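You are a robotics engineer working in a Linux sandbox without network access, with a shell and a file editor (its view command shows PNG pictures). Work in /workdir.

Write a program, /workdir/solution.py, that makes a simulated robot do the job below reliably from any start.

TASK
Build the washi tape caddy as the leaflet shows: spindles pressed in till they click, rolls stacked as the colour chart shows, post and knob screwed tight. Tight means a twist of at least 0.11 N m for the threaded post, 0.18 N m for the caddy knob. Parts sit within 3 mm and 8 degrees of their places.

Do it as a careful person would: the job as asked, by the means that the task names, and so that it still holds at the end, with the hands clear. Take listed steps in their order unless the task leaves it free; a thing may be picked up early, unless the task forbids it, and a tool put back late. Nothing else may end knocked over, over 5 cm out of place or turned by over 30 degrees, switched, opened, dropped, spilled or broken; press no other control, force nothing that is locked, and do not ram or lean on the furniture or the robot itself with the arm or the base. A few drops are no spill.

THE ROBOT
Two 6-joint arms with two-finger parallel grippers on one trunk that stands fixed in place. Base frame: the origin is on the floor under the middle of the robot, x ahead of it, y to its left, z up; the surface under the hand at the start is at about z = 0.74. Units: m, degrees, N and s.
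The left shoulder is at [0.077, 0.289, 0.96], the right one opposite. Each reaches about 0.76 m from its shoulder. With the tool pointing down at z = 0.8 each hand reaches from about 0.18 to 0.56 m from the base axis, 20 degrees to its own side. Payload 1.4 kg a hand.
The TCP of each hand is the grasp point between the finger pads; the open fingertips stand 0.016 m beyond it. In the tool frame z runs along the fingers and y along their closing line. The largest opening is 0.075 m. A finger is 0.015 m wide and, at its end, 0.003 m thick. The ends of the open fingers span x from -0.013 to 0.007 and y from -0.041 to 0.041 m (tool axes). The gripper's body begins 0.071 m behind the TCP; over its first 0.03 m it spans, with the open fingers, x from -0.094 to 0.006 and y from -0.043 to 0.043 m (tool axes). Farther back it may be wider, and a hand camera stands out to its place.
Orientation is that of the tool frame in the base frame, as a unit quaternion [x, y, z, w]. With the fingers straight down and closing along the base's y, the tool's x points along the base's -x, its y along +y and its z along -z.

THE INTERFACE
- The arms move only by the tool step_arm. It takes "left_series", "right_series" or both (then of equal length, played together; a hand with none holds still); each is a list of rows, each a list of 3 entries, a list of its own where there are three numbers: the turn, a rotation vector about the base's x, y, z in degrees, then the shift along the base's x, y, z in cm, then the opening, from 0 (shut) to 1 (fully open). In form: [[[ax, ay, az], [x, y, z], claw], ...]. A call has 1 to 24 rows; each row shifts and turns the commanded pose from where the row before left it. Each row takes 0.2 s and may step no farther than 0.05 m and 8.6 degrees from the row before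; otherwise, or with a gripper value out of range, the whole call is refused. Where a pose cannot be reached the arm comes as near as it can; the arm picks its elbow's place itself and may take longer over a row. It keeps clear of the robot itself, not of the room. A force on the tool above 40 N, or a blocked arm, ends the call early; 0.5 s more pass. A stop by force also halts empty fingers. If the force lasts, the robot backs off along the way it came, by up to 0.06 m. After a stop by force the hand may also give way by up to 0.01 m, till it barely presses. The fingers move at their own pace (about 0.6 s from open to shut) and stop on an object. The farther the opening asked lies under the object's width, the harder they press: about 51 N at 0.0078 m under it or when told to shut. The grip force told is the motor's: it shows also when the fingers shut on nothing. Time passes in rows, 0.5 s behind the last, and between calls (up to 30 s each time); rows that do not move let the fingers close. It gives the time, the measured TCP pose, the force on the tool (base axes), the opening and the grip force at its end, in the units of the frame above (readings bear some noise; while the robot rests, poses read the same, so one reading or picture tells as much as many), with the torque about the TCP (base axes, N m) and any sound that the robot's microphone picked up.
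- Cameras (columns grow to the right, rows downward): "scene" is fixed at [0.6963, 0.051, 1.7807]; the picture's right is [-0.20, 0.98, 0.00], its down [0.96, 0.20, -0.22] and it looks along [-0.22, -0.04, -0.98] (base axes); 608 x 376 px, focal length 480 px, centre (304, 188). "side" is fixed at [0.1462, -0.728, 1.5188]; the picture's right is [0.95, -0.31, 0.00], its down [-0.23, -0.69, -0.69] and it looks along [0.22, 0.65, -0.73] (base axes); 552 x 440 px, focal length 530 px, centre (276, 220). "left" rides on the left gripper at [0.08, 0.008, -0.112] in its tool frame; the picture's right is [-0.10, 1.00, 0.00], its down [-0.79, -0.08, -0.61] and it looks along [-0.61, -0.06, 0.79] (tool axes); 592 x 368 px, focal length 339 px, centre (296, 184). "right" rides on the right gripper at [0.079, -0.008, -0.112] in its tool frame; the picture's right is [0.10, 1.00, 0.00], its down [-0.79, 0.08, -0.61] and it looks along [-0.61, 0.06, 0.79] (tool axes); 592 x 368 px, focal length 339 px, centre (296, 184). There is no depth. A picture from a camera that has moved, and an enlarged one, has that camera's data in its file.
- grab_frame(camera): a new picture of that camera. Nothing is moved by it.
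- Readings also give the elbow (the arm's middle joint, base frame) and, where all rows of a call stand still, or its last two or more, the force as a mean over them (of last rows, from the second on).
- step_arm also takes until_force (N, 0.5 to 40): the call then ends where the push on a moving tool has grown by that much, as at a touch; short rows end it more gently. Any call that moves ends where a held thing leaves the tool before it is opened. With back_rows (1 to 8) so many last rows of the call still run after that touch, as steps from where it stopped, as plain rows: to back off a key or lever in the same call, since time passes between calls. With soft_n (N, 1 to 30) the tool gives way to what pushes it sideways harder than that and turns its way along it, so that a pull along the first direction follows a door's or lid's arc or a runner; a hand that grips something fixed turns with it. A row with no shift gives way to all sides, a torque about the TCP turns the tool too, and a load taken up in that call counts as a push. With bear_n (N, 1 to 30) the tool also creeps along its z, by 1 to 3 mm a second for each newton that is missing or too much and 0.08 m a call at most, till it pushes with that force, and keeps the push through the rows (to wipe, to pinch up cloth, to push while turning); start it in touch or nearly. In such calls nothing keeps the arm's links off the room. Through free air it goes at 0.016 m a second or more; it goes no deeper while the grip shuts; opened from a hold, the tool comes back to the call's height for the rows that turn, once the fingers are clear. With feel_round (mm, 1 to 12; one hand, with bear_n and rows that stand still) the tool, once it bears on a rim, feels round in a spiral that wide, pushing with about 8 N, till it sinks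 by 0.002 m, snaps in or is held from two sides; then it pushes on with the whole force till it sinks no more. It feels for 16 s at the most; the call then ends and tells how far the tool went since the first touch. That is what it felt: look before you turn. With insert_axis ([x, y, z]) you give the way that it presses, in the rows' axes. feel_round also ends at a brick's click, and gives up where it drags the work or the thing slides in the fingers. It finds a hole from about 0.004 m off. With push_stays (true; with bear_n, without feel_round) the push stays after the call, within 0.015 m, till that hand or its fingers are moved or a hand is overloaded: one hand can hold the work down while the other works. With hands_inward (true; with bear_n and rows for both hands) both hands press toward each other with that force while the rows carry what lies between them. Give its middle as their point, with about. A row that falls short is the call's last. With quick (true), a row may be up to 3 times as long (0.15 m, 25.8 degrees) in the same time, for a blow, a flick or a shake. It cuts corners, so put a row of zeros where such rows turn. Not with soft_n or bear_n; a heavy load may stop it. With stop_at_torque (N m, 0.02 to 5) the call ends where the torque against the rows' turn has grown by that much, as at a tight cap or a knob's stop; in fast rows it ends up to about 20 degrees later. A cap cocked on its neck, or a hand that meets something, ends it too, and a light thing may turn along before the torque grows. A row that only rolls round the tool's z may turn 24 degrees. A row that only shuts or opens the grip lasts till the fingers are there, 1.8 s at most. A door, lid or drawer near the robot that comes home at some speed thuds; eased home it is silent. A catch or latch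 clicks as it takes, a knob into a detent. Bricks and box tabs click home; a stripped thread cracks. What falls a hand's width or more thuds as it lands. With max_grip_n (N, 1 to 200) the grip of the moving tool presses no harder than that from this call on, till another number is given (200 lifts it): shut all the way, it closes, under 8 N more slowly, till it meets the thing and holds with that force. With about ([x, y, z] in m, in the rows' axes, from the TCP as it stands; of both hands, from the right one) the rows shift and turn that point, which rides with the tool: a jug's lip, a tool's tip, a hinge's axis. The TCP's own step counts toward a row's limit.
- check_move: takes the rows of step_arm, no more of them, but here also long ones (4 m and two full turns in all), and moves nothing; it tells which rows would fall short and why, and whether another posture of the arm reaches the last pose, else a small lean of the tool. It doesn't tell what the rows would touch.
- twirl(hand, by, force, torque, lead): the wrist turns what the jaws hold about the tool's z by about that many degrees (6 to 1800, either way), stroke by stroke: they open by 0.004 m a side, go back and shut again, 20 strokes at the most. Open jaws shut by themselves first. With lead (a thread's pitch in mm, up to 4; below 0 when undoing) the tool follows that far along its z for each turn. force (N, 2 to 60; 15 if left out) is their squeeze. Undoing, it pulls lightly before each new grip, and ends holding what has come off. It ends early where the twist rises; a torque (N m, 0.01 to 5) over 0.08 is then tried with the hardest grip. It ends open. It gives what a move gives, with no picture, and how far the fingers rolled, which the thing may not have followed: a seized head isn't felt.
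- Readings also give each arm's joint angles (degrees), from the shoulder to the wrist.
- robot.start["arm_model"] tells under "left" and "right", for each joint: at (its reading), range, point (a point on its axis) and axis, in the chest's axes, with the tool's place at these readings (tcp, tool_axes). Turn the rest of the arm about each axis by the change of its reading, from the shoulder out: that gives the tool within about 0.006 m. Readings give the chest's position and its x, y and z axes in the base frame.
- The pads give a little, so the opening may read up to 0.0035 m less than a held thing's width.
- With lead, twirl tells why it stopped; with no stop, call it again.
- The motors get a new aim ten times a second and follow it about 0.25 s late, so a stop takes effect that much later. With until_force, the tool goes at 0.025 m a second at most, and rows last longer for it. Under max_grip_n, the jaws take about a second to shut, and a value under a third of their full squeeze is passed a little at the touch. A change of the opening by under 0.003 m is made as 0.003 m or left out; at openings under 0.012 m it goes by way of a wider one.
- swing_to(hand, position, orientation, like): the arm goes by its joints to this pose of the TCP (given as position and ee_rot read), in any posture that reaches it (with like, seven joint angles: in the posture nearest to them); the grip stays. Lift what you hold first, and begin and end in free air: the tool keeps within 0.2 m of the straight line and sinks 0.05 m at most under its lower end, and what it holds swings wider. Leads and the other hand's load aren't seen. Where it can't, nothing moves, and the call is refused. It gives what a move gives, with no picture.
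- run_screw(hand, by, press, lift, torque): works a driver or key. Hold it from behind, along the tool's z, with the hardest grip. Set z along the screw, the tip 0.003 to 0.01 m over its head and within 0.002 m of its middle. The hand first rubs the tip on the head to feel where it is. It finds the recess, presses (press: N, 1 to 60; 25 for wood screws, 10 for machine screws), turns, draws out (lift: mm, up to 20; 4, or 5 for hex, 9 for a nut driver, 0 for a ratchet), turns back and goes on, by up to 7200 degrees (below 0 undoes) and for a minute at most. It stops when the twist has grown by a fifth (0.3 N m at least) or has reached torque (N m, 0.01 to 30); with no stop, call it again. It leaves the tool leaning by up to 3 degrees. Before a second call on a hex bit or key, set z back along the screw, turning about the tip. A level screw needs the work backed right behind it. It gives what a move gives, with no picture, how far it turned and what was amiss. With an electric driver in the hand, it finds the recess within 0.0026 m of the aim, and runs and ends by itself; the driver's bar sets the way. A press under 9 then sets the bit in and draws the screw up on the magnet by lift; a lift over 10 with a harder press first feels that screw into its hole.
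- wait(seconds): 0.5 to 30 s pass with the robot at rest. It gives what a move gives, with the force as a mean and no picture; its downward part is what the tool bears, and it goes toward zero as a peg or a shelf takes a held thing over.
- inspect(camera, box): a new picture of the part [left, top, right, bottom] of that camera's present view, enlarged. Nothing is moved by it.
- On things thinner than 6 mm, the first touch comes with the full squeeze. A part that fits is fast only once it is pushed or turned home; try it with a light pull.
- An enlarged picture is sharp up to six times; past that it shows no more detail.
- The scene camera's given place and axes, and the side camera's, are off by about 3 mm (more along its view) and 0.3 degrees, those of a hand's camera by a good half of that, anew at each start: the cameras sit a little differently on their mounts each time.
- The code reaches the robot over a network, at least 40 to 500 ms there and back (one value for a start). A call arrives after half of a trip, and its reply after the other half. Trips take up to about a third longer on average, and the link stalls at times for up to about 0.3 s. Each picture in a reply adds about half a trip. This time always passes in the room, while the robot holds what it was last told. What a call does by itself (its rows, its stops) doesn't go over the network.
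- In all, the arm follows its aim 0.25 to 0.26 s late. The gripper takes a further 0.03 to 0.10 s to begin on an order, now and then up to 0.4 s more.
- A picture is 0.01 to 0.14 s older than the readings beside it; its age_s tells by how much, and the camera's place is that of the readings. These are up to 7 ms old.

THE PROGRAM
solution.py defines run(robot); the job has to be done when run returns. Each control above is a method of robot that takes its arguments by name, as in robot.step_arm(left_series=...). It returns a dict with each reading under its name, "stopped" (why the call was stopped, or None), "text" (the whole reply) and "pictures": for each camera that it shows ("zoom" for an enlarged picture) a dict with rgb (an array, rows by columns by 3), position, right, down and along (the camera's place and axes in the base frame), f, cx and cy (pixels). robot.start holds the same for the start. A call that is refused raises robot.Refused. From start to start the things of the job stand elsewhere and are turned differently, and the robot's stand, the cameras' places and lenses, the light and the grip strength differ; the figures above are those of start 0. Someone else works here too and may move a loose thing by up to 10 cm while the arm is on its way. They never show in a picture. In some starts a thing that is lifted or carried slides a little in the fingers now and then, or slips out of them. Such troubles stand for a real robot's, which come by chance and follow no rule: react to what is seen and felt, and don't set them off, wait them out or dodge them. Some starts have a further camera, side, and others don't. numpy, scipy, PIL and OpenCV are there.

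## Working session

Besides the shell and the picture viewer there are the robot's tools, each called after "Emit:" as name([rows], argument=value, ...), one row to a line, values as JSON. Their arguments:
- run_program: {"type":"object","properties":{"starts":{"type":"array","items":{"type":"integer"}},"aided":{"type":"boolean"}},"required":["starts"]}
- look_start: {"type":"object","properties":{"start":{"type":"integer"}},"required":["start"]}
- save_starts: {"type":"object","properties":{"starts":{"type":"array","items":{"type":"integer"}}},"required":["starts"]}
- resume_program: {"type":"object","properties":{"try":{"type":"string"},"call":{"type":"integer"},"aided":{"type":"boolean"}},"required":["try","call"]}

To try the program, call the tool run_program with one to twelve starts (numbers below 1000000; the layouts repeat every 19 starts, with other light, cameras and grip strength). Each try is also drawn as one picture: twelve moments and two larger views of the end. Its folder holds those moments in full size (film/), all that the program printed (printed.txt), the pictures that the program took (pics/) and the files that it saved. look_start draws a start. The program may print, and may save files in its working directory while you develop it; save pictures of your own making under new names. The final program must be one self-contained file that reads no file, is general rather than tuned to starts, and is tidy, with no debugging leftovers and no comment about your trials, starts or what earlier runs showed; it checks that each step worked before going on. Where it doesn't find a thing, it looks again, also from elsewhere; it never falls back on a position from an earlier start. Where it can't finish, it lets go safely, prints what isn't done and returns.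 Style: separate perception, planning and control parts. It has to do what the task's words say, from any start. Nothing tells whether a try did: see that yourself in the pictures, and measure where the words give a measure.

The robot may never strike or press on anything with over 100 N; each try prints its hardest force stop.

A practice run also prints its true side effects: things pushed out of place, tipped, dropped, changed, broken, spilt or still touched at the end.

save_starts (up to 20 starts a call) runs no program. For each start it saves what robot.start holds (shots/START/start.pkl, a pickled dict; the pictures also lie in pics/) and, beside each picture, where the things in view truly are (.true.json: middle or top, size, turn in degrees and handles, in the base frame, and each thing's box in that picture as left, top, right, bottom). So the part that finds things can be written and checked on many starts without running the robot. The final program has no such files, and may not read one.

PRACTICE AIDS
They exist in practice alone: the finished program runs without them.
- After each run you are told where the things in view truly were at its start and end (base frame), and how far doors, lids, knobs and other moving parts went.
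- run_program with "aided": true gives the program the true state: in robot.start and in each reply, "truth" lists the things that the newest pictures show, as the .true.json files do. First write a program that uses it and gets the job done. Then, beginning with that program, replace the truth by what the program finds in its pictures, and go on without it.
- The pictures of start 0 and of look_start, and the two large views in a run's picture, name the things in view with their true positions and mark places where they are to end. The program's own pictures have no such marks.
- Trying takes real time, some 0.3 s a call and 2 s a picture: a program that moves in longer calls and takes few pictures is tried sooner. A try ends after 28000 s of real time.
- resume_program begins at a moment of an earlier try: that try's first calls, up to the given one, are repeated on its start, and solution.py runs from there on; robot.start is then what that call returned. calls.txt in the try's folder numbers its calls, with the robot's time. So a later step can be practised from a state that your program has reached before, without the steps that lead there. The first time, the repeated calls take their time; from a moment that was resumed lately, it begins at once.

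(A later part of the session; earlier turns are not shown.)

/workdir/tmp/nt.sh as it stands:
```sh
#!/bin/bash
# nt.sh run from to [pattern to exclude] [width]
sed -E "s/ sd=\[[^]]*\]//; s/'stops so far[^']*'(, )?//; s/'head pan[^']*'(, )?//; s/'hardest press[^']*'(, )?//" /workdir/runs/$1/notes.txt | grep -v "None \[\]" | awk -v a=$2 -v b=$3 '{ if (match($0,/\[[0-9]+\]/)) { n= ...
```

```bash
cd /workdir && cat src/40_survey.py; cat x_3.py x_dev.py
```

```text
class Scene:
    """What is known to stand on the table."""

    def __init__(self):
        self.parts = []

    def all(self, shape):
        return [part for part in self.parts if part.shape is shape]

    def the(self, shape):
        return self.all(shape)[0]

    def screens(self, part):
        """The things that may hide some of a part."""
        return [other for other in self.near(part.middle, 0.15, [part]) if other.shape not in (MAT, CHART)]

    def near(self, place, radius, but=()):
        return [part for part in self.parts
                if part not in but and length(part.middle - place) < radius + part.shape.extent]

    def floors(self):
        return [part for part in self.parts if part.shape in (MAT, RACK, BASE)]

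    def ground(self, points):
        """The height of the surface that a thing would rest on at these points."""
        flat = np.array(points, float).reshape(-1, 3)
        heights = np.full(len(flat), TABLE_HEIGHT)
        for floor in self.floors():
            flat[:, 2] = floor.pose[2, 3] - 2.5 * MM
            heights = np.where(floor.gap(flat) < 0, np.maximum(heights, floor.pose[2, 3]), heights)
        return heights.reshape(np.shape(points)[:-1])

    def settled(self, part):
        """The part as it comes to rest at its place: flat, or tipped over the mat's edge."""
        skin = apply(part.pose, part.shape.skin(3 * MM)) - part.middle

        def height(rotation):
            points = skin @ rotation.T
            return float((self.ground(points + part.middle) - points[:, 2]).max())

        best, lowest = np.eye(3), height(np.eye(3))
        under = self.ground(skin[skin[:, 2] < skin[:, 2].min() + 4 * MM] + part.middle)
        if np.ptp(under) > 0 and self.all(MAT):
            for axis in np.r_[self.the(MAT).pose[:3, :2].T, -self.the(MAT).pose[:3, :2].T]:
                for tilt in np.arange(2, 29, 2) * DEG:
                    level = height(turn(axis * tilt))
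                    if level < lowest - 0.2 * MM:
                        best, lowest = turn(axis * tilt), level
        centre = np.r_[part.middle[:2], lowest]
        return part.at(frame(centre, best) @ frame(-part.middle) @ part.pose)

    def crowded(self, part):
        """Whether the part would be inside a known one."""
        skin = apply(part.pose, part.shape.skin(6 * MM) * 0.75 + part.shape.middle * 0.25)
        return any(other.gap(skin).min() < -1.5 * MM for other in self.near(part.middle, part.shape.extent)
                   if other.shape not in (MAT, CHART, RACK))


def rest_guesses(scene, part, eye):
    """Where along its line of sight a spotted part may rest, and how it would lie there."""
    if isinstance(part.shape, Slab) or part.shape is BASE:
        return [part]
    if part.shape is SPINDLE and part.axis[2] > 0.9:
        holes = [apply(rack.pose, hole) for rack in scene.all(RACK) for hole in RACK_HOLES]
        return [part.at(frame(hole)) for hole in holes if length(hole - part.pose[:3, 3]) < 8 * MM]
    if part.shape is PLATE:
        return [part]
    guesses = []
    for level in sorted({TABLE_HEIGHT, *(floor.pose[2, 3] for floor in scene.floors())}):
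        sight = (part.middle - eye) / (part.middle[2] - eye[2])
        moved = part.at(shifted(part.pose, sight * (level - TopView.LEVEL)))
        for nudge in np.array([(0, 0, 0), (3, 3, 0), (-3, -3, 0), (3, -3, 0), (-3, 3, 0)]) * MM:
            if abs(scene.ground(moved.middle + nudge) - level) < MM:
                rested = scene.settled(moved.at(shifted(moved.pose, nudge)))
                back = part.middle + sight * (rested.middle[2] - part.middle[2]) - rested.middle
                guess = rested.at(shifted(rested.pose, back))
                if all(angle_between(guess.axis, other.axis) > 5 * DEG
                       or abs(guess.middle[2] - other.middle[2]) > 2.5 * MM for other in guesses):
                    guesses.append(guess)
    return guesses


def rest_doubt(part, shift):
    """How far off a resting part may be, if its place is known to within shift (MM)."""
    slope = angle_between(part.axis, Z)
    tipped = min(slope, abs(slope - np.pi / 2), np.pi - slope) > 1.5 * DEG
    tilt, rise = (5, 2) if tipped else (0.3, 0.3)
    spin = 0.3 if isinstance(part.shape, Turned) and not part.shape.holes and abs(part.axis[2]) > 0.7 else 5
    return spread([tilt, tilt, spin], [shift, shift, rise])


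def refit(scene, part, views, doubt, reach, blockers=()):
    """The part moved onto its edges in the views, and the fit that did it."""
    fit = fit_edges([part], views, part.middle, doubt, reach, [*scene.screens(part), *blockers])
    return part.at(fit.motion @ part.pose), fit


def tint(scene, part, points, views, blockers=()):
    """The colour at some points of a part, in logarithms, against the mat's in the same light."""
    ring = part.middle + np.concatenate([(part.shape.extent * share + 12 * MM) * around(np.arange(36) * 10 * DEG)
                                         for share in (1.0, 1.25, 1.5)])
    ring[:, 2] = scene.ground(ring)
    ring = ring[(ring[:, 2] < TopView.LEVEL + MM) & (scene.the(CHART).gap(ring) > 2 * MM)]
    for blocker in (*scene.near(part.middle, 0.2, [part, scene.the(MAT)]), *blockers):
        points, ring = (spots[~blocker.hides(spots, views[0].eye)] for spots in (points, ring))
    tints = []
    for view in views:
        own, ground = points[view.shows(points)], ring[view.shows(ring)]
        if len(own) > 2 and len(ground) > 5:
            light = np.log(view.colours(ground) + 20) - (ground[:, 2:] < TABLE_HEIGHT + MM) * TABLE_TINT
            tints.extend(np.log(view.colours(own) + 20) - np.median(light, axis=0))
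    return np.median(tints, axis=0) if tints else None


TABLE_TINT = np.array([0.02, -0.06, -0.18])
TINTS = {"black": (-0.92, -0.87, -0.78), "brown": (-0.21, -0.44, -0.65), "grey": (-0.11, -0.05, 0.0),
         "white": (0.26, 0.28, 0.30), "red": (0.09, -0.68, -0.66), "orange": (0.22, -0.20, -0.77),
         "yellow": (0.24, 0.18, -0.69), "pink": (0.23, -0.05, 0.12), "purple": (-0.24, -0.52, 0.12),
         "blue": (-0.74, -0.41, 0.12), "teal": (-0.84, 0.03, 0.08), "green": (-0.58, -0.01, -0.49)}


def name_colours(tints, names):
    """Gives each tint a different one of the names; None where none is near enough."""
    misses = np.linalg.norm(np.array(tints)[:, None] - np.array([TINTS[name] for name in names]), axis=2)
    named = [None] * len(tints)
    for row, column in zip(*linear_sum_assignment(np.minimum(misses, 0.8) ** 2)):
        if misses[row, column] < 0.55:
            named[row] = names[column]
    return named


def read_chart(scene, views, blockers=()):
    """The colours of each stack from the bottom up, or None if the chart can't be read."""
    chart = scene.the(CHART)
    ends = np.array([(x, y, 0) for x in (-4, -2, 0, 2, 4) for y in (-27.2, -26.2, 26.2, 27.2)]) * MM
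    cells = [X * x + Y * y for y in CHART_COLUMNS.values() for x in CHART_ROWS]
    for pose in (chart.pose, chart.pose @ frame(rotation=turn(Z * np.pi))):
        tints = [tint(scene, chart, apply(pose, centre + ends), views, blockers) for centre in cells]
        if all(cell is not None for cell in tints):
            names = name_colours(tints, list(TINTS))
            if None not in names:
                return {stack: names[4 * k:4 * k + 4] for k, stack in enumerate(CHART_COLUMNS)}
    return None


def leaflet_behind(mat):
    """The leaflet leans back from a line just behind the mat."""
    back = mat.pose[:3, 0] * np.sign(mat.pose[0, 0])
    rotation = turn(Z * bearing(back)) @ turn(Y * -61 * DEG)
    foot = np.r_[(mat.pose[:3, 3] + back * (MAT.size[0] / 2 + 0.03))[:2], TABLE_HEIGHT]
    return Part(LEAFLET, frame(foot + rotation[:, 0] * LEAFLET.size[0] / 2, rotation))


class Search:
    """Looks through views from one eye for the parts that the scene still lacks."""

    WORKSPACE = ((0.15, -0.58), (0.82, 0.58))
    # Shape, how many there are, the least merit, and the ways that it lies: (tilt, turns, sweep, rise, patch).
    USUAL = [(MAT, 1, 0.45, [(0, 120, 180, -MAT_HEIGHT, 1.2)]),
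             (CHART, 1, 0.55, [(0, 120, 360, 0, 1.2)]),
             (BASE, 1, 0.5, [(0, 12, 120, 0, 0.3)]),
             (RACK, 1, 0.58, [(0, 45, 180, 0, 1.2)]),
             (PLATE, 1, 0.5, [(0, 20, 120, 8 * MM, 0.3)]),
             (ROLL, 12, 0.55, [(0, 1, 360, 0, 0.2)]),
             (SPINDLE, 3, 0.42, [(90, 45, 360, 0, 0.25), (0, 1, 360, 2 * MM, 0.05)]),
             (POST, 1, 0.58, [(0, 1, 360, 0, 0.05)]),
             (KNOB, 1, 0.4, [(0, 1, 360, 0, 0.2)])]
    FALLEN = [(PLATE, 1, 0.5, [(0, 20, 120, 0, 0.3), (0, 20, 120, -MAT_HEIGHT, 0.3)]),
              (ROLL, 12, 0.5, [(90, 18, 180, 0, 0.2)]),
              (POST, 1, 0.5, [(90, 45, 360, 0, 0.25)]),
              (KNOB, 1, 0.42, [(90, 24, 360, 0, 0.2), (180, 1, 360, 0, 0.2)])]

    def __init__(self, scene, views, blockers, region=WORKSPACE, phantoms=()):
        """phantoms are parts that once seemed to be there, and weren't at a closer look."""
        self.scene, self.views, self.blockers, self.region, self.phantoms = scene, views, blockers, region, phantoms
        self.nearness = float(np.clip(views[0].eye[2] - TABLE_HEIGHT, 0.45, 1.0))
        self.tops = {}

    @classmethod
    def grid(cls, spacing):
        """Spots all over the table."""
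        axes = (np.arange(low, high, spacing) for low, high in zip(*cls.WORKSPACE))
        return np.array([(x, y, TopView.LEVEL) for x, y in itertools.product(*axes)])

    @classmethod
    def within_sight(cls, scene, view, gripper, phantoms=()):
        """A search of as much of the table as a hand's camera shows well."""
        grid = cls.grid(0.02)
        shown = grid[view.shows(grid) & (np.linalg.norm(grid - view.eye, axis=1) < 0.52), :2]
        region = (shown.min(0), shown.max(0) + 0.02) if len(shown) else cls.WORKSPACE
        return cls(scene, [view], [ROBOT_BENCH, gripper], region, phantoms)

    @staticmethod
    def lacks(scene, wanted):
        return any(len(scene.all(shape)) < count for shape, count, *_ in wanted)

    def recheck(self, parts):
        """Drops those of some known parts that the views don't bear out, and gives them."""
        doubted = [part for part in parts
                   if refit(self.scene, part, self.views, rest_doubt(part, 3), 4 * MM, self.blockers)[1].support < 0.45]
        self.scene.parts = [part for part in self.scene.parts if part not in doubted]
        return doubted

    @classmethod
    def restore(cls, scene, parts):
        """Takes back known parts that a search has neither found nor ruled out: they may be hidden."""
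        for part in parts:
            most = 1 if part.colour else next(count for shape, count, *_ in cls.USUAL if shape is part.shape)
            if sum(other.name == part.name for other in scene.parts) < most and not scene.crowded(part):
                scene.parts.append(part)

    def top(self, shape):
        coarse = isinstance(shape, Slab)
        if coarse not in self.tops:
            self.tops[coarse] = TopView(self.views, self.region, *((3 * MM, 0.42) if coarse else (1.5 * MM, 0.11)))
            self.tops[coarse].erase([part for part in self.scene.parts if not (coarse and part.shape is MAT)])
        self.tops[coarse].blank(self.blockers + [leaflet_behind(mat) for mat in self.scene.all(MAT)])
        return self.tops[coarse]

    def run(self, wanted):
        for shape, count, least, ways in wanted:
            lacking = count - len(self.scene.all(shape))
            if lacking > 0 and (shape is MAT or self.scene.all(MAT)):
                found = [pair for way in ways for pair in self.spot(shape, way, lacking)]
                self.take(shape, [part for merit, part in sorted(found, key=lambda pair: -pair[0]) if merit > least], lacking)

    def take(self, shape, candidates, lacking):
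        taken = []
        for part in candidates:
            ruled_out = any(other.shape is shape and length(other.middle - part.middle) < 10 * MM for other in self.phantoms)
            if len(taken) < lacking and not ruled_out and not self.scene.crowded(part):
                taken.append(part)
                self.scene.parts.append(part)
        if shape is ROLL and taken:
            self.name_rolls(taken)
        for top in self.tops.values():
            top.erase([part for part in taken if part.shape is not MAT])

    def name_rolls(self, rolls):
        tints = {roll: tint(self.scene, roll, roll.face, self.views, self.blockers) for roll in rolls}
        tints = {roll: value for roll, value in tints.items() if value is not None}
        free = [name for name in TINTS if all(roll.colour != name for roll in self.scene.all(ROLL))]
        for roll, name in zip(tints, name_colours(list(tints.values()), free) if tints else ()):
            roll.colour = name
        self.scene.parts = [part for part in self.scene.parts if part.shape is not ROLL or part.colour]

    def spot(self, shape, way, lacking):
        """The places where a shape is seen to lie in one way, as (merit, part)."""
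        top, tried, found = self.top(shape), [], []
        likeness = top.paleness(self.scene.the(MAT)) if shape in (SPINDLE, KNOB) else None
        parts = [Part(shape, pose) for pose in resting_poses(shape, *way[:4])]
        for score, part in top.matches(parts, way[4] * self.nearness, likeness):
            if len(tried) == 3 + lacking + 2 * (shape is SPINDLE) * lacking:
                break
            if all(length(part.middle - other.middle) > 15 * MM or part.axis @ other.axis < 0.7 for other in tried):
                guesses = [guess for guess in rest_guesses(self.scene, part, top.eye) if self.plausible(guess)]
                if guesses:
                    tried.append(part)
                    part, fit = self.best_fit(guesses, 2 * top.cell)
                    if part.lying:
                        part, fit = self.best_fit([part, *part.lookalikes], 2 * top.cell)
                    found.append(((fit.support + score) / 2, part))
        return found

    def plausible(self, part):
        """Whether there is room for a part, and enough of it shows from behind the known ones to judge by."""
        return not self.scene.crowded(part) and (
            isinstance(part.shape, Slab) or exposure(part, self.views[0].eye, self.scene.screens(part)) > 0.55)

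    def best_fit(self, guesses, reach):
        return max((refit(self.scene, guess, self.views, rest_doubt(guess, 3), reach, self.blockers) for guess in guesses),
                   key=lambda pair: pair[1].support)


class Finished(BaseException): pass
_recover = Job.recover
def recover(J, step):
    if LOG.getvalue().count('MISHAP') > 11: raise Finished
    import sys; _recover(J, step)
Job.recover = recover
_note = note
def note(*words):
    if words[0] == 'MISHAP' and not isinstance(words[1], Mishap): words += ('EXCEPTION', traceback.format_exc()[-700:])
    _note(*words)
def experiment(robot):
    try: _run(robot)
    except Finished: print('aborted')
    finally: print('t', robot.log[-1][2].get('time'), 'exceptions', LOG.getvalue().count('EXCEPTION'))
# ---------------- dev harness
import pickle, io, traceback, time, os, sys
np.set_printoptions(precision=2, suppress=True, linewidth=200)
SHAPES = {s.name: s for s in (MAT, CHART, BASE, RACK, PLATE, ROLL, POST, SPINDLE, KNOB, BENCH, LEAFLET)}
class Rec:
    def __init__(s, robot, first=0):
        s.robot, s.start, s.Refused, s.log, s.n = robot, robot.start, robot.Refused, [('start', {}, s.pack(robot.start))], first
    def pack(s, r):
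        r = dict(r); r['pictures'] = {k: dict(p, rgb=cv2.imencode('.png', np.ascontiguousarray(p['rgb']), [cv2.IMWRITE_PNG_COMPRESSION, 1])[1]) for k, p in (r.get('pictures') or {}).items()}; return r
    def __getattr__(s, name):
        def f(**a):
            s.n += 1; r = getattr(s.robot, name)(**a); s.log.append((name, a, s.pack(r)))
            extra = [l for l in r['text'].split('\n') if not l.startswith(('time', 'left_', 'right_', 'chest', 'left joints', 'right joints'))]
            if name not in ('grab_frame', 'inspect') and (extra or r['stopped']): LOG.write(f'   [{s.n}] {r["stopped"]} {extra}\n')
            return r
        return f
LOG = io.StringIO(); REC = None
def fmt(w):
    if isinstance(w, Fit): return f'sup={w.support:.2f}/{w.seen} d={dif(w.motion @ frame(apply(inverse(w.motion), w.pivot)), frame(apply(inverse(w.motion), w.pivot)))} sd={np.sqrt(np.diag(w.covariance)) / UN}'
    if isinstance(w, float): return f'{w:.4g}'
    return str(w)
UN = np.r_[[DEG] * 3, [MM] * 3]
def dif(a, b): return difference(a, b) / UN
def note(*words): LOG.write(f'[{REC.n if REC else 0}] ' + ' '.join(map(fmt, words)) + '\n')
class Pk(pickle.Pickler):
    def persistent_id(s, o):
        if isinstance(o, Rec): return 'robot'
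        if isinstance(o, Shape) and SHAPES.get(o.name) is o: return o.name
    def reducer_override(s, o):
        if isinstance(o, type) and globals().get(o.__name__) is o and o.__module__ == Pk.__module__: return eval, (f'__import__("builtins").DEVG["{o.__name__}"]',)
        return NotImplemented
class Un(pickle.Unpickler):
    def persistent_load(s, i): return REC if i == 'robot' else SHAPES[i]
import builtins; builtins.DEVG = globals()
def ckpt(obj, name):
    if getattr(REC.robot, 'replay', False) is not True:
        Pk(open(f'ck_{name}.pkl', 'wb')).dump((REC.n, obj))
    note('CKPT', name, 'cpu', time.process_time())
def load(path):
    REC.n, obj = Un(open(path, 'rb')).load(); return obj
_run = run
def run(robot):
    global REC
    REC = Rec(robot)
    try: experiment(REC)
    except Exception: print(traceback.format_exc()[-900:])
    finally:
        if getattr(robot, 'replay', False) is not True:
            pickle.dump(REC.log, open('record.pkl', 'wb')); open('notes.txt', 'w').write(LOG.getvalue())
        print('calls', REC.n, 'cpu', round(time.process_time()))
```

```bash
cd /workdir && cat tmp/heard.py; python tmp/heard.py 018 | cut -c1-260; for r in runs/01[5-7]_start*; do grep -H -c "pop" $r/notes.txt; done
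```

```text
import sys,glob,pickle
for d in sorted(glob.glob(f'/workdir/runs/{sys.argv[1]}_*')):
    try: log=pickle.load(open(d+'/record.pkl','rb'))
    except Exception: continue
    print(d.split('/')[-1], ' '.join(f"{k}{'' if n=='step_arm' else '('+n+')'}:{r.get('heard')}" for k,(n,a,r) in enumerate(log) if r.get('heard') or 'heard' in r.get('text','')))
018_start31 173:snap 197:snap 238:snap
018_start35 172:snap 199:snap 225:snap
018_start38 207:snap 305:snap 343:snap
018_start40 212:snap 240:snap 315:snap 346:pop 819:pop 820:snap 824:pop, snap
018_start43 173:snap 218:snap 265:snap 588:pop 591:snap
018_start45 165:snap 192:snap 223:snap 501:pop 504:snap
018_start46 165:snap 200:snap 239:snap 512:snap
018_start47 161:snap 200:snap 245:snap
018_start51 171:snap 299:snap 326:snap
018_start52 166:snap 192:snap 228:snap
018_start53 169:snap 197:snap 222:snap
018_start56 168:snap 197:snap 229:snap 504:pop 507:pop
runs/015_start3/notes.txt:0
runs/016_start20/notes.txt:1
runs/016_start22/notes.txt:0
runs/016_start25/notes.txt:0
runs/016_start27/notes.txt:0
runs/016_start28/notes.txt:0
runs/016_start29/notes.txt:0
runs/016_start30/notes.txt:0
runs/016_start32/notes.txt:0
runs/016_start33/notes.txt:1
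runs/016_start34/notes.txt:0
runs/016_start36/notes.txt:0
runs/016_start37/notes.txt:1
runs/017_start20/notes.txt:0
runs/017_start22/notes.txt:0
runs/017_start25/notes.txt:0
runs/017_start27/notes.txt:0
runs/017_start28/notes.txt:0
runs/017_start30/notes.txt:0
runs/017_start34/notes.txt:0
runs/017_start36/notes.txt:0
```

```bash
cd /workdir && tmp/nt.sh 018_start40 316 352 "" 220; echo; tmp/nt.sh 018_start40 812 830 "" 220; echo;  tmp/nt.sh 018_start43 580 594 "" 220; echo; tmp/nt.sh 018_start45 495 506 "" 220; echo; tmp/nt.sh 018_start46 503 514 "" 220
```

```text
[316] eased [-0.29 -0.61 0.08 1.41 -0.87 0.54] [-8.2, 5.6, 0.5]
[319] follow sup=0.81/370 d=[-0. 0. 0.6 0.3 -1.61 -0.02]
[320] seated sup=0.82/230 d=[ 0.16 -0.2 -0.01 -0.35 0.09 -5.3 ] [-0.23 0.18 -0.3 ]
[320] CKPT 4 cpu 94.38
[320] STEP black roll 688.8
[322] pick black roll left 17.42 sup=0.93/151 d=[ 0.31 -0.37 0. 2.43 1.78 0.42]
[324] shut 0.0388 12.8 [ 0.04 0.27 0.11 -0.11 -0.38 -0.2 ]
[325] set down black roll [0.56 0.08 0.75] 0.9412 0 0
[333] pick black roll right 15.92 sup=0.97/151 d=[-0.03 -0.21 0. 4.8 5.04 -0.14]
[337] shut 0.0392 13.8 [ 0.24 -0.33 -0.11 0.86 0.03 0.23]
[339] place 23.33 lean 55
[341] follow sup=0.72/667 d=[ 0. 0. 0.04 0.06 -0.12 0. ]
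[342] held sup=0.95/114 d=[-0.28 0.5 -0.03 -0.29 0.04 0.45] wide 8.494 8.498 0.1046
[344] follow sup=0.71/614 d=[-0. 0. -0.03 -0.1 0.35 0. ]
[345] held sup=0.93/86 d=[ 0.19 -0.07 -0.1 0.01 -1.21 -0.14] near 7.202 7.165 0.3965
[345] peck 0 before [ 0.73 -0.61 0.59 5.17 2.91 -21.5 ] after [ 0. 0. 0. 0.53 -0.19 -4.91] aside [0. 0.] [-2.6, -1.6, 0.6]
 [346] None ['heard: pop']
[346] slid [ 0.64 -1.26 0.23 3.72 1.98 7.42] [2.1, 0.5, 1.7]
[349] follow sup=0.73/619 d=[-0. 0. 0.06 0.06 0.15 0.01]
[350] seated sup=0.91/80 d=[ -0. -0.27 0.11 2.49 -1.08 -33.75] [ 2.52 -1.08 -0.75]
[350] CKPT 5 cpu 101.5
[350] STEP brown roll 742.8
[352] pick brown roll right 6.978 sup=0.96/133 d=[-0.16 -0.1 0. 5.64 1.15 -2.39]

[814] turned 58.66 of 64 False [ 0.25 1.11 0.91 -1.92 1.11 -3.47] 0.0304 [-5.3, -3.2, 8.7] [-0.07, -0.12, 0.11]
[816] follow sup=0.47/1263 d=[ 0. -0. -0.16 0.06 0.02 -0. ]
[816] seated sup=0.79/69 d=[-0.03 -0.02 -0. 0.4 0.14 -2.51] [0.41 0.13 1.49]
 [819] None ['heard: pop']
[819] turned 58.84 of 64 False [ 0.17 0.35 0.63 -1.23 1.05 -1.36] 0.0304 [2.8, 1.2, 10.8] [-0.03, 0.03, 0.15]
 [820] None ['heard: snap']
[821] follow sup=0.46/1272 d=[ 0. -0. -0.24 0.05 -0.02 -0.01]
[821] seated sup=0.82/71 d=[-0.02 -0.06 -0. 0.61 0.2 -2.68] [0.63 0.19 1.32]
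 [824] None ['heard: pop, snap']
[824] turned 58.43 of 64 False [ 0.25 1.11 0.96 -1.43 0.8 -2.74] 0.0304 [-5.6, -3.7, 10.1] [-0.05, -0.08, 0.14]
[826] follow sup=0.43/1267 d=[ 0. -0. 0.1 0.37 -0.32 -0.01]
[826] seated sup=0.82/64 d=[-0.04 -0.05 -0. 0.45 0.14 -2.94] [0.46 0.13 1.06]
 [829] stopped in row 8 (right hand): the torque grew by the amount asked; the commanded pose is now the measured one ['stopped in row 8 (right hand): the torque grew by the amount asked; the commanded pose is now the me
[829] turned 49.96 of 64 False [-0.33 -0.37 1.63 1.94 0.51 1.69] 0.0304 [2.2, 1.2, 2.2] [0.2, -0.15, -0.04]

[580] follow sup=0.71/1121 d=[ 0. 0. -0.08 -0.08 0.26 -0.01]
[581] held sup=0.61/288 d=[ 0.06 -0.02 -0.03 -0.02 -0.01 0.19] near 7.814 7.788 0.03856
[581] peck 6 before [ 0.16 -0.42 -0.29 0.37 1.03 4.29] after [ 0. 0. 0. -0.45 -0.94 -0.72] aside [-0. 0.] [5.6, 0.1, 6.0]
[583] follow sup=0.71/1104 d=[ 0. 0. -0.06 -0.08 0.32 -0.01]
[584] held sup=0.63/282 d=[-0.08 -0.04 0.01 0.05 -0.05 -0.27] wide 8.112 8.116 0.0763
[584] peck 7 before [ 0.07 -0.3 -0.19 0.45 0.94 4.22] after [ 0. 0. 0. -0.46 -1.07 -0.81] aside [-0.91 -1.51] [0.9, -1.5, 6.3]
[586] follow sup=0.71/1109 d=[ 0. 0. -0.06 -0.04 0.35 -0.01]
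[587] held sup=0.62/289 d=[ 0.07 0.06 0.06 -0.06 0.05 0.1 ] near 7.971 7.955 0.04752
[587] peck 8 before [ 0.14 -0.29 -0.08 0.46 1.07 4.31] after [ 0. 0. 0. -0.29 -0.99 -0.98] aside [1.69 0.49] [-4.6, -6.1, 4.5]
 [588] None ['heard: pop']
[589] follow sup=0.70/1120 d=[ 0. 0. -0.08 -0.14 0.47 -0.01]
[590] held sup=0.64/287 d=[-0.02 -0.05 0.08 0. 0.01 -0.22] wide 8.335 8.353 0.03257
[590] peck 9 before [ 0.11 -0.78 -0.32 0.29 0.99 4.48] after [ 0. 0. 0. -0.32 -1.01 -1.01] aside [-0. 0.] [6.8, 0.6, 6.4]
[590] MISHAP the plate does not go on
[590] STEP plate 993.9
 [591] None ['heard: snap']
[591] set down plate [ 0.38 -0.07 0.75] 1.704 0 0

[496] follow sup=0.65/1291 d=[ 0. -0. -0.19 0.09 0.14 -0. ]
[497] held sup=0.73/408 d=[-0.09 -0.02 0.2 -0.06 -0.12 -0.02] near 11.69 11.66 0.1017
[499] follow sup=0.66/1168 d=[-0. -0. 0.04 -0.03 -0.02 -0. ]
[500] held sup=0.70/406 d=[ 0.01 0.1 -0. -0.04 -0.01 -0.06] wide 11.01 11.09 0.05555
[500] peck 0 before [ 0.3 0.21 -0.02 -1.72 1.42 -0.9 ] after [ 0. 0. 0. 0.79 -0.48 -6.16] aside [0. 0.] [-2.8, -1.9, 1.3]
 [501] None ['heard: pop']
[502] follow sup=0.66/1065 d=[-0. -0. 0.01 0.03 0.11 -0. ]
[503] held sup=0.74/386 d=[-0.04 -0.04 0.12 -0.03 -0.01 -0.05] near 11.59 11.55 0.04174
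[503] peck 0 before [-0.07 -0.27 0.45 -0.79 0.48 1.66] after [ 0. 0. 0. 0.33 0.26 -6.19] aside [0. 0.] [0.6, 0.4, 0.6]
 [504] None ['heard: snap']
[504] slid [ 0.21 0.21 -0.17 0.29 -0.15 0.82] [-1.6, -1.2, 3.1]

[504] follow sup=0.57/1280 d=[ 0. 0. 0. 0.05 -0.03 -0.01]
[505] held sup=0.69/504 d=[-0.01 -0.09 -0.22 0.81 0.03 -0.3 ] near 12.05 11.84 0.2224
[507] follow sup=0.57/1174 d=[ 0. 0. 0.1 0.01 0.07 -0.01]
[508] held sup=0.68/501 d=[ 0.01 -0.09 -0.1 -0.01 -0.07 -0.04] near 11.87 11.75 0.1537
[508] peck 0 before [ 0.11 -0.23 0.26 0.7 0.3 0.34] after [ 0. 0. 0. -0.6 0.04 -6.96] aside [0. 0.] [5.3, 3.0, 0.8]
[510] follow sup=0.55/1143 d=[ 0. 0. -0.11 0.15 0.33 -0.01]
[511] held sup=0.66/493 d=[ 0.02 0.11 0.07 0.07 0.02 -0.11] wide 11.3 11.36 0.1358
[511] peck 0 before [-0.03 -0.14 0.2 0.6 -0.04 2.46] after [ 0. 0. 0. 0.44 0.37 -0.85] aside [0. 0.] [-2.7, -0.8, 5.9]
 [512] None ['heard: snap', ]
[513] follow sup=0.61/1064 d=[ 0. 0. -0.06 0.89 -1.7 -0.01]
[514] held sup=0.67/480 d=[-0.19 0.23 0.02 -0.1 0.01 0.18] near 11.41 11.28 0.03007
[514] peck 1 before [-0.09 -0.01 0.13 -0.44 -0.37 4.35] after [ 0. 0. 0. -0.54 -0.53 -7.17] aside [-0. 0.] [0.0, 0.1, 1.6]
```

```bash
cd /workdir && python tmp/heard.py 016 | cut -c1-200
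```

```text
016_start20 191:snap 375:snap 417:snap 661:pop 662:snap
016_start22 169:snap 198:snap 240:snap
016_start25 173:snap 196:snap 237:snap
016_start27 171:snap 212:snap
016_start28 163:snap 211:snap 247:snap
016_start29 162:snap 208:snap 245:snap
016_start30 179:snap 292:snap 334:snap
016_start32 320:snap 498:snap
016_start33 166:snap 194:snap 672:pop
016_start34 164:snap 192:snap 229:snap
016_start36 163:snap 186:snap 212:snap
016_start37 165:snap 308:snap 853:pop
```

```bash
cd /workdir && sed -n 1,468p src/20_geometry.py | grep -v '^\s*$' | sed -n 95,400p; ls runs/018_start40
```

```text
        root = np.sqrt(np.maximum(square, 0))
        rise = np.where(abs(ray[:, 2]) < 1e-9, 1e-9, ray[:, 2])
        low, high = (bottom + slack - points[:, 2]) / rise, (top - slack - points[:, 2]) / rise
        enter = np.maximum(np.maximum((-b - root) / a, np.minimum(low, high)), 0)
        leave = np.minimum(np.minimum((-b + root) / a, np.maximum(low, high)), 1)
        return ((square > 0) & (enter < leave)).any(0)
    def gap(self, points):
        """The distance of points from the part, below zero inside it."""
        x, y, radius, bottom, top = self.cylinders.T[:, :, None]
        out = np.hypot(points[:, 0] - x, points[:, 1] - y) - radius
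        over = np.maximum(bottom - points[:, 2], points[:, 2] - top)
        inside = np.minimum(np.maximum(out, over), 0)
        return (np.hypot(np.maximum(out, 0), np.maximum(over, 0)) + inside).min(0)
class Turned(Shape):
    """A part that is round about its z.
    The profile lists (radius, height, mark) in MM, from the bottom outwards and upwards.
    A corner marked "smooth" or "hollow" shows only against the background or not at all;
    a number marks a sharp one, and tells which side is brighter (0: either).
    """
    def __init__(self, name, profile, spacing, holes=()):
        self.name, self.spacing = name, spacing * MM
        self.corners = np.array([corner[:2] for corner in profile]) * MM
        self.marks = [corner[2] for corner in profile]
        slope = unit(np.diff(self.corners, axis=0))
        self.normals = np.c_[slope[:, 1], -slope[:, 0]]
        self.holes = [circle_rows(centre, radius, 1.2 * MM, 1) for centre, radius in holes]
        self.rings = [circle_rows(Z * height, radius, self.spacing * min(1, radius / (8 * MM)))
                      if radius > 0 else None for radius, height in self.corners]
        cylinders = []
        for (r0, z0), (r1, z1) in zip(self.corners, self.corners[1:]):
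            if z1 > z0:
                cuts = np.linspace(0, 1, 2 + int(abs(r1 - r0) / (2.5 * MM)))
                radii, heights = r0 + cuts * (r1 - r0), z0 + cuts * (z1 - z0)
                for radius, low, high in zip(np.minimum(radii[1:], radii[:-1]), heights, heights[1:]):
                    if cylinders and cylinders[-1][2] == radius:
                        cylinders[-1][4] = high
                    else:
                        cylinders.append([0, 0, radius, low, high])
        self.cylinders = np.array(cylinders)
    def edges(self, eye):
        rows = list(self.holes) if self.holes and eye[2] > 0 else []
        for k, (ring, mark) in enumerate(zip(self.rings, self.marks)):
            if ring is None or mark == "hollow":
                continue
            ring, sight = ring.copy(), eye - ring[:, :3]
            sides = [ring[:, 6:9] * normal[0] + Z * normal[1] for normal in self.normals[k - 1:k + 1]]
            below, above = ((side * sight).sum(1) > 0 for side in sides)
            if mark in (0, "smooth"):
                ring[:, 6:9] = sides[0] + sides[1]
            else:
                ring[:, 9] = mark
            rows.append(ring[below != above if mark == "smooth" else below | above])
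        distance, towards = np.hypot(eye[0], eye[1]), bearing(eye)
        for (r0, z0), (r1, z1) in zip(self.corners, self.corners[1:]):
            if z1 - z0 > 1.4 * MM:
                cosine = (r0 + (r1 - r0) / (z1 - z0) * (eye[2] - z0)) / max(distance, 1e-9)
                if abs(cosine) < 1:
                    for side in (-1, 1):
                        radial = heading(towards + side * np.arccos(cosine))
                        rows.append(line_rows(radial * r0 + Z * z0, radial * r1 + Z * z1, radial,
                                              min(self.spacing, 1.5 * MM)))
        return np.concatenate(rows)
class Star(Shape):
    """The three-armed plate; its origin is the middle of its lower face."""
    name, spacing = "plate", 2.5 * MM
    half_width, thickness = 16 * MM, 8 * MM
    def __init__(self):
        rim, self.holes, cylinders = [], [circle_rows(np.zeros(3), 3.85 * MM, 1.0 * MM, 1)], []
        for k in range(3):
            along, across = heading(k * 120 * DEG), heading((k * 120 + 90) * DEG)
            tip = along * SOCKET_RADIUS
            rim.append(circle_rows(tip, self.half_width, 2.5 * MM, 0, (k * 120 - 90) * DEG, np.pi))
            for side in (across, -across):
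                offset = side * self.half_width
                rim.append(line_rows(along * 11 * MM + offset, tip + offset, side, 2.5 * MM))
            self.holes.append(circle_rows(tip, 4.75 * MM, 1.2 * MM, 1))
            cylinders += [[*(tip * share)[:2], self.half_width, 0, self.thickness]
                          for share in (0.2, 0.46, 0.73, 1)]
        self.rim, self.holes = np.concatenate(rim), np.concatenate(self.holes)
        self.cylinders = np.array(cylinders)
    def edges(self, eye):
        near, far = (self.thickness, 0.0) if eye[2] > self.thickness / 2 else (0.0, self.thickness)
        face = np.concatenate([self.rim, self.holes])
        foot = self.rim[((eye - self.rim[:, :3]) * self.rim[:, 6:9]).sum(1) > 0]
        face[:, 2], foot[:, 2] = near, far
        return np.concatenate([face, foot])
class Slab(Shape):
    """A flat box, its size in MM; its origin is the middle of its upper face."""
    def __init__(self, name, size, spacing, marks=()):
        self.name, self.size, self.spacing, self.marks = name, np.array(size) * MM, spacing * MM, list(marks)
        half = self.size * [0.5, 0.5, 0]
        self.rim = np.concatenate([line_rows(half * (out - along), half * (out + along), out, spacing * MM)
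                                   for out, along in ((X, Y), (-X, Y), (Y, X), (-Y, X))])
    @property
    def middle(self):
        return -Z * self.size[2] / 2
    @property
    def extent(self):
        return length(self.size) / 2
    def skin(self, spacing):
        return np.concatenate([self.rim[:, :3], self.rim[:, :3] - Z * self.size[2]])
    def edges(self, eye):
        near = ((eye - self.rim[:, :3]) * self.rim[:, 6:9]).sum(1) > 0
        foot = self.rim[near & (self.size[2] > 0)]
        foot[:, 2] = -self.size[2]
        return np.concatenate([self.rim, foot, *self.marks])
    def hides(self, points, eye):
        ray = np.where(abs(eye - points) < 1e-9, 1e-9, eye - points)
        sides = [(self.middle + sign * (self.size / 2 - 0.4 * MM) - points) / ray for sign in (-1, 1)]
        enter, leave = np.minimum(*sides).max(1), np.maximum(*sides).min(1)
        return (np.maximum(enter, 0) < np.minimum(leave, 1)) & (self.size[2] > 0)
    def gap(self, points):
        out = abs(points - self.middle) - self.size / 2
        return np.linalg.norm(np.maximum(out, 0), axis=-1) + np.minimum(out.max(-1), 0)
class Cluster(Shape):
    """A rough stand-in for something bulky, made of balls (x, y, z, radius)."""
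    name = "arm"
    def __init__(self, balls):
        self.centres, self.radii = balls[:, None, :3], balls[:, 3:]
    @property
    def middle(self):
        return self.centres.mean(0)[0]
    @property
    def extent(self):
        return float((np.linalg.norm(self.centres - self.middle, axis=2) + self.radii).max())
    def hides(self, points, eye):
        sight = points - eye
        share = np.clip(((self.centres - eye) * sight).sum(2) / (sight ** 2).sum(1), 0, 1)
        return (np.linalg.norm(eye + share[..., None] * sight - self.centres, axis=2) < self.radii).any(0)
    def gap(self, points):
        return (np.linalg.norm(points - self.centres, axis=2) - self.radii).min(0)
TABLE_HEIGHT = 0.74
SOCKET_RADIUS = 45 * MM
SOCKETS = {"back": 0.0, "left": 120 * DEG, "right": -120 * DEG}
BASE_HEIGHT, MAT_HEIGHT = 17.5 * MM, 9 * MM
STUD_HEIGHT, POST_HEIGHT, PEG_LENGTH, ROLL_HEIGHT = 9.5 * MM, 66 * MM, 10 * MM, 15 * MM
BASE = Turned("base", [(0, -17.5, 0), (72, -17.5, 0), (72, -2, "smooth"), (70, 0, "smooth"),
                       (3, 0, "hollow"), (3, 8, "hollow"), (2, 9.5, "hollow"), (0, 9.5, 0)], 4,
              holes=[(heading(angle) * SOCKET_RADIUS, 6.1 * MM) for angle in SOCKETS.values()])
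POST = Turned("post", [(0, 0, 0), (10, 0, 0), (10, 11, 0), (10, 66, 0), (2.9, 66, "hollow"),
                       (2.9, 80.5, "hollow"), (2, 82, "smooth"), (0, 82, 0)], 1.5)
SPINDLE = Turned("spindle", [(0, -10, 0), (4.9, -10, "smooth"), (5.9, -9, "smooth"), (5.9, 0, "hollow"),
                             (11.5, 0, 0), (11.5, 63, "smooth"), (9.5, 66, "smooth"), (4, 66, "hollow"),
                             (4, 72, "smooth"), (2.8, 74, "smooth"), (0, 74, 0)], 1.5)
ROLL = Turned("roll", [(0, 0, 0), (20, 0, 0), (20, 15, 0), (13.25, 15, 1), (0, 15, 0)], 2)
KNOB = Turned("knob", [(0, 0, 0), (9, 0, 0), (9, 11, 0), (16, 17.5, "smooth"), (16, 29, "smooth"),
                       (14.5, 32, "smooth"), (8, 35, "smooth"), (0, 35.5, 0)], 1.5)
PLATE = Star()
POST_PIN = Turned("post's pin", [(0, 0, 0), (3, 0, 0), (3, 9, 0), (0, 9, 0)], 2)
PLATE_RISER = Turned("plate's riser", [(0, -8, 0), (15, -8, 0), (15, 0, 0), (0, 0, 0)], 2)
MAT = Slab("mat", (320, 720, 9), 10)
RACK_HOLES = np.outer([-65, 0, 65], Y) * MM
RACK = Slab("rack", (36, 180, 12), 4, [circle_rows(hole, 6.5 * MM, 2 * MM, 1) for hole in RACK_HOLES])
CHART_COLUMNS = {"back": 0.0, "left": 62 * MM, "right": -62 * MM}
CHART_ROWS = np.array([-28.2, -11.6, 5.0, 21.6]) * MM
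CHART = Slab("chart", (100, 190, 0), 4,
             [line_rows(Y * (y + side * 29 * MM) - X * 35 * MM, Y * (y + side * 29 * MM) + X * 12 * MM,
                        Y * side, 4 * MM, 1) for y in CHART_COLUMNS.values() for side in (-1, 1)]
             + [line_rows(np.array([-37.6, y, 0]) * MM, np.array([-37.6, y + 68, 0]) * MM, X, 4 * MM, 1)
                for y in (-90, 22)])
LEAFLET = Slab("leaflet", (330, 480, 6), 10)
BENCH = Slab("robot's bench", (240, 870, 54), 10)
class Part:
    """One thing on the table: a shape at a pose."""
    def __init__(self, shape, pose, colour=None):
        self.shape, self.pose, self.colour = shape, pose, colour
    @property
    def name(self):
        return f"{self.colour} {self.shape.name}" if self.colour else self.shape.name
    @property
    def middle(self):
        return apply(self.pose, self.shape.middle)
    @property
    def axis(self):
        return self.pose[:3, 2]
    @property
    def lying(self):
        return abs(self.axis[2]) < 0.5
    @property
    def lookalikes(self):
        """The other ways in which the part may lie and look much the same: end for end."""
        return [self.at(self.pose @ frame(Z * POST_HEIGHT, turn(X * np.pi)))] * (self.shape in (SPINDLE, POST))
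    @property
    def face(self):
        """Points where the part shows its own colour."""
        if self.shape is ROLL:
            ring = 17.3 * MM * around(np.arange(24) * 15 * DEG)
            return apply(self.pose, ring + Z * (ROLL_HEIGHT if self.axis[2] > 0 else 0))
        return apply(self.pose, self.shape.skin(6 * MM) * 0.7 + self.shape.middle * 0.3)
    def at(self, pose):
        return Part(self.shape, pose, self.colour)
    def hides(self, points, eye):
        sight = unit(points - eye)
        near = np.linalg.norm(np.cross(self.middle - eye, sight), axis=1) < self.shape.extent
        hidden = np.zeros(len(points), bool)
        if near.any():
            local = inverse(self.pose)
            hidden[near] = self.shape.hides(apply(local, points[near]), apply(local, eye))
        return hidden
    def gap(self, points):
        return self.shape.gap(apply(inverse(self.pose), points))
def bounds(parts, margin):
    """The corners of a box round some parts."""
    skin = np.concatenate([apply(part.pose, part.shape.skin(12 * MM)) for part in parts])
    return np.array(list(itertools.product(*zip(skin.min(0) - margin, skin.max(0) + margin))))
ROBOT_BENCH = Part(BENCH, frame([0.05, 0, 0.87]))
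class Gripper:
    """The gripper at a pose and an opening, as far as it blocks a view or may touch things."""
    # Cuts through a finger in MM: tool z, rear x, front x, thickness.
    CUTS = np.array([(16, -7, 5.5, 2.7), (0, -20, 6, 5.3), (-12, -31, 6, 7.5), (-37, -60, 6, 18),
                     (-55, -94, 6, 25.5), (-71, -94, 6, 25.5)]) * MM
    FULL_OPENING = 75 * MM
    BULK = np.array([(x, y, -82, 13) for x in np.linspace(-84, -4, 5) for y in (-33, -11, 11, 33)]
                    + [(-44, 0, -115, 42), (-44, 0, -170, 52)]
                    + [(15, 0, -115, 12), (35, 0, -115, 12), (55, 0, -115, 12), (83, -6, -116, 22), (83, 6, -116, 22)]) * MM
    def __init__(self, pose, opening):
        self.pose, self.opening = pose, opening
    @staticmethod
    def hull(cuts):
        corners = [(x, y, z) for z, rear, front, thickness in cuts
                   for x in (rear, front) for y in (0, thickness)]
        return np.unique(ConvexHull(corners).equations.round(9), axis=0)
    @classmethod
    @functools.lru_cache(64)
    def balls(cls, opening):
        """Balls (x, y, z, radius) in the tool's frame that outline the whole hand."""
        balls = []
        for z in np.array([16, 10, 2, -6, -15, -26, -38, -55]) * MM:
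            rear, front, thickness = (np.interp(-z, -cls.CUTS[:, 0], cls.CUTS[:, k]) for k in (1, 2, 3))
            for x in np.linspace(rear, front, 3 if z > -20 * MM else 5):
                for side, depth in itertools.product((-1, 1), (0, thickness)):
                    balls.append((x, side * (opening / 2 + depth), z, max(-z, 0) / 40))
        return np.r_[balls, cls.BULK]
    def hides(self, points, eye):
        local = inverse(self.pose)
        points, eye = apply(local, points), apply(local, eye)
        if length(eye) < 0.16:
            share = (-0.058 - eye[2]) / np.maximum(points[:, 2] - eye[2], 1e-9)
            hidden = eye[0] + share * (points[:, 0] - eye[0]) < 0.008
        else:
            hidden = Cluster(self.BULK + [0, 0, 0, 8 * MM]).hides(points, eye)
        for side, planes in itertools.product((-1, 1), FINGER_HULLS):
            start, end = (p * [1, side, 1] - Y * self.opening / 2 for p in (eye, points))
            margin = np.where(planes[:, 1] < -0.99, 0.6 * MM, 1.5 * MM)
            height = planes[:, :3] @ start + planes[:, 3] - margin
            slope = (end - start) @ planes[:, :3].T
            cross = -height / np.where(abs(slope) < 1e-12, 1e-12, slope)
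            enter = np.where(slope < 0, cross, 0).max(1)
            hidden |= enter < np.minimum(np.where(slope >= 0, cross, 1).min(1), 1)
        return hidden
FINGER_HULLS = [Gripper.hull(Gripper.CUTS[:3]), Gripper.hull(Gripper.CUTS[2:])]
class Fingers(Shape):
    """The outline of the open fingers, as the hand's own camera sees it."""
    name = "fingers"
    middle, extent = np.zeros(3), 0.0
    def __init__(self, opening):
        self.rows = []
        for side in (-1, 1):
            inner, tip, bend, root = (np.array([x * MM, side * (opening / 2 + y * MM), z * MM]) for x, y, z in
                                      ((5.5, 0, 15.8), (5.5, 2.7, 15.8), (5.7, 7.4, -11.1), (5.9, 25.3, -54.1)))
            for start, end, outward, spacing in ((inner, tip, Z, 0.2), (tip, bend, Y * side, 1.5), (bend, root, Y * side, 2.5)):
                self.rows.append(line_rows(start + 0.12 * (end - start), end - 0.12 * (end - start),
                                           outward, spacing * MM, 1))
    def edges(self, eye):
        return np.concatenate(self.rows)
calls.txt
ck_0.pkl
ck_1.pkl
ck_10.pkl
ck_11.pkl
ck_12.pkl
ck_13.pkl
ck_14.pkl
ck_15.pkl
ck_16.pkl
ck_17.pkl
ck_18.pkl
ck_2.pkl
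ck_3.pkl
ck_4.pkl
ck_5.pkl
ck_6.pkl
ck_7.pkl
ck_8.pkl
ck_9.pkl
film
film.png
notes.txt
pics
printed.txt
record.pkl
solution.py
```

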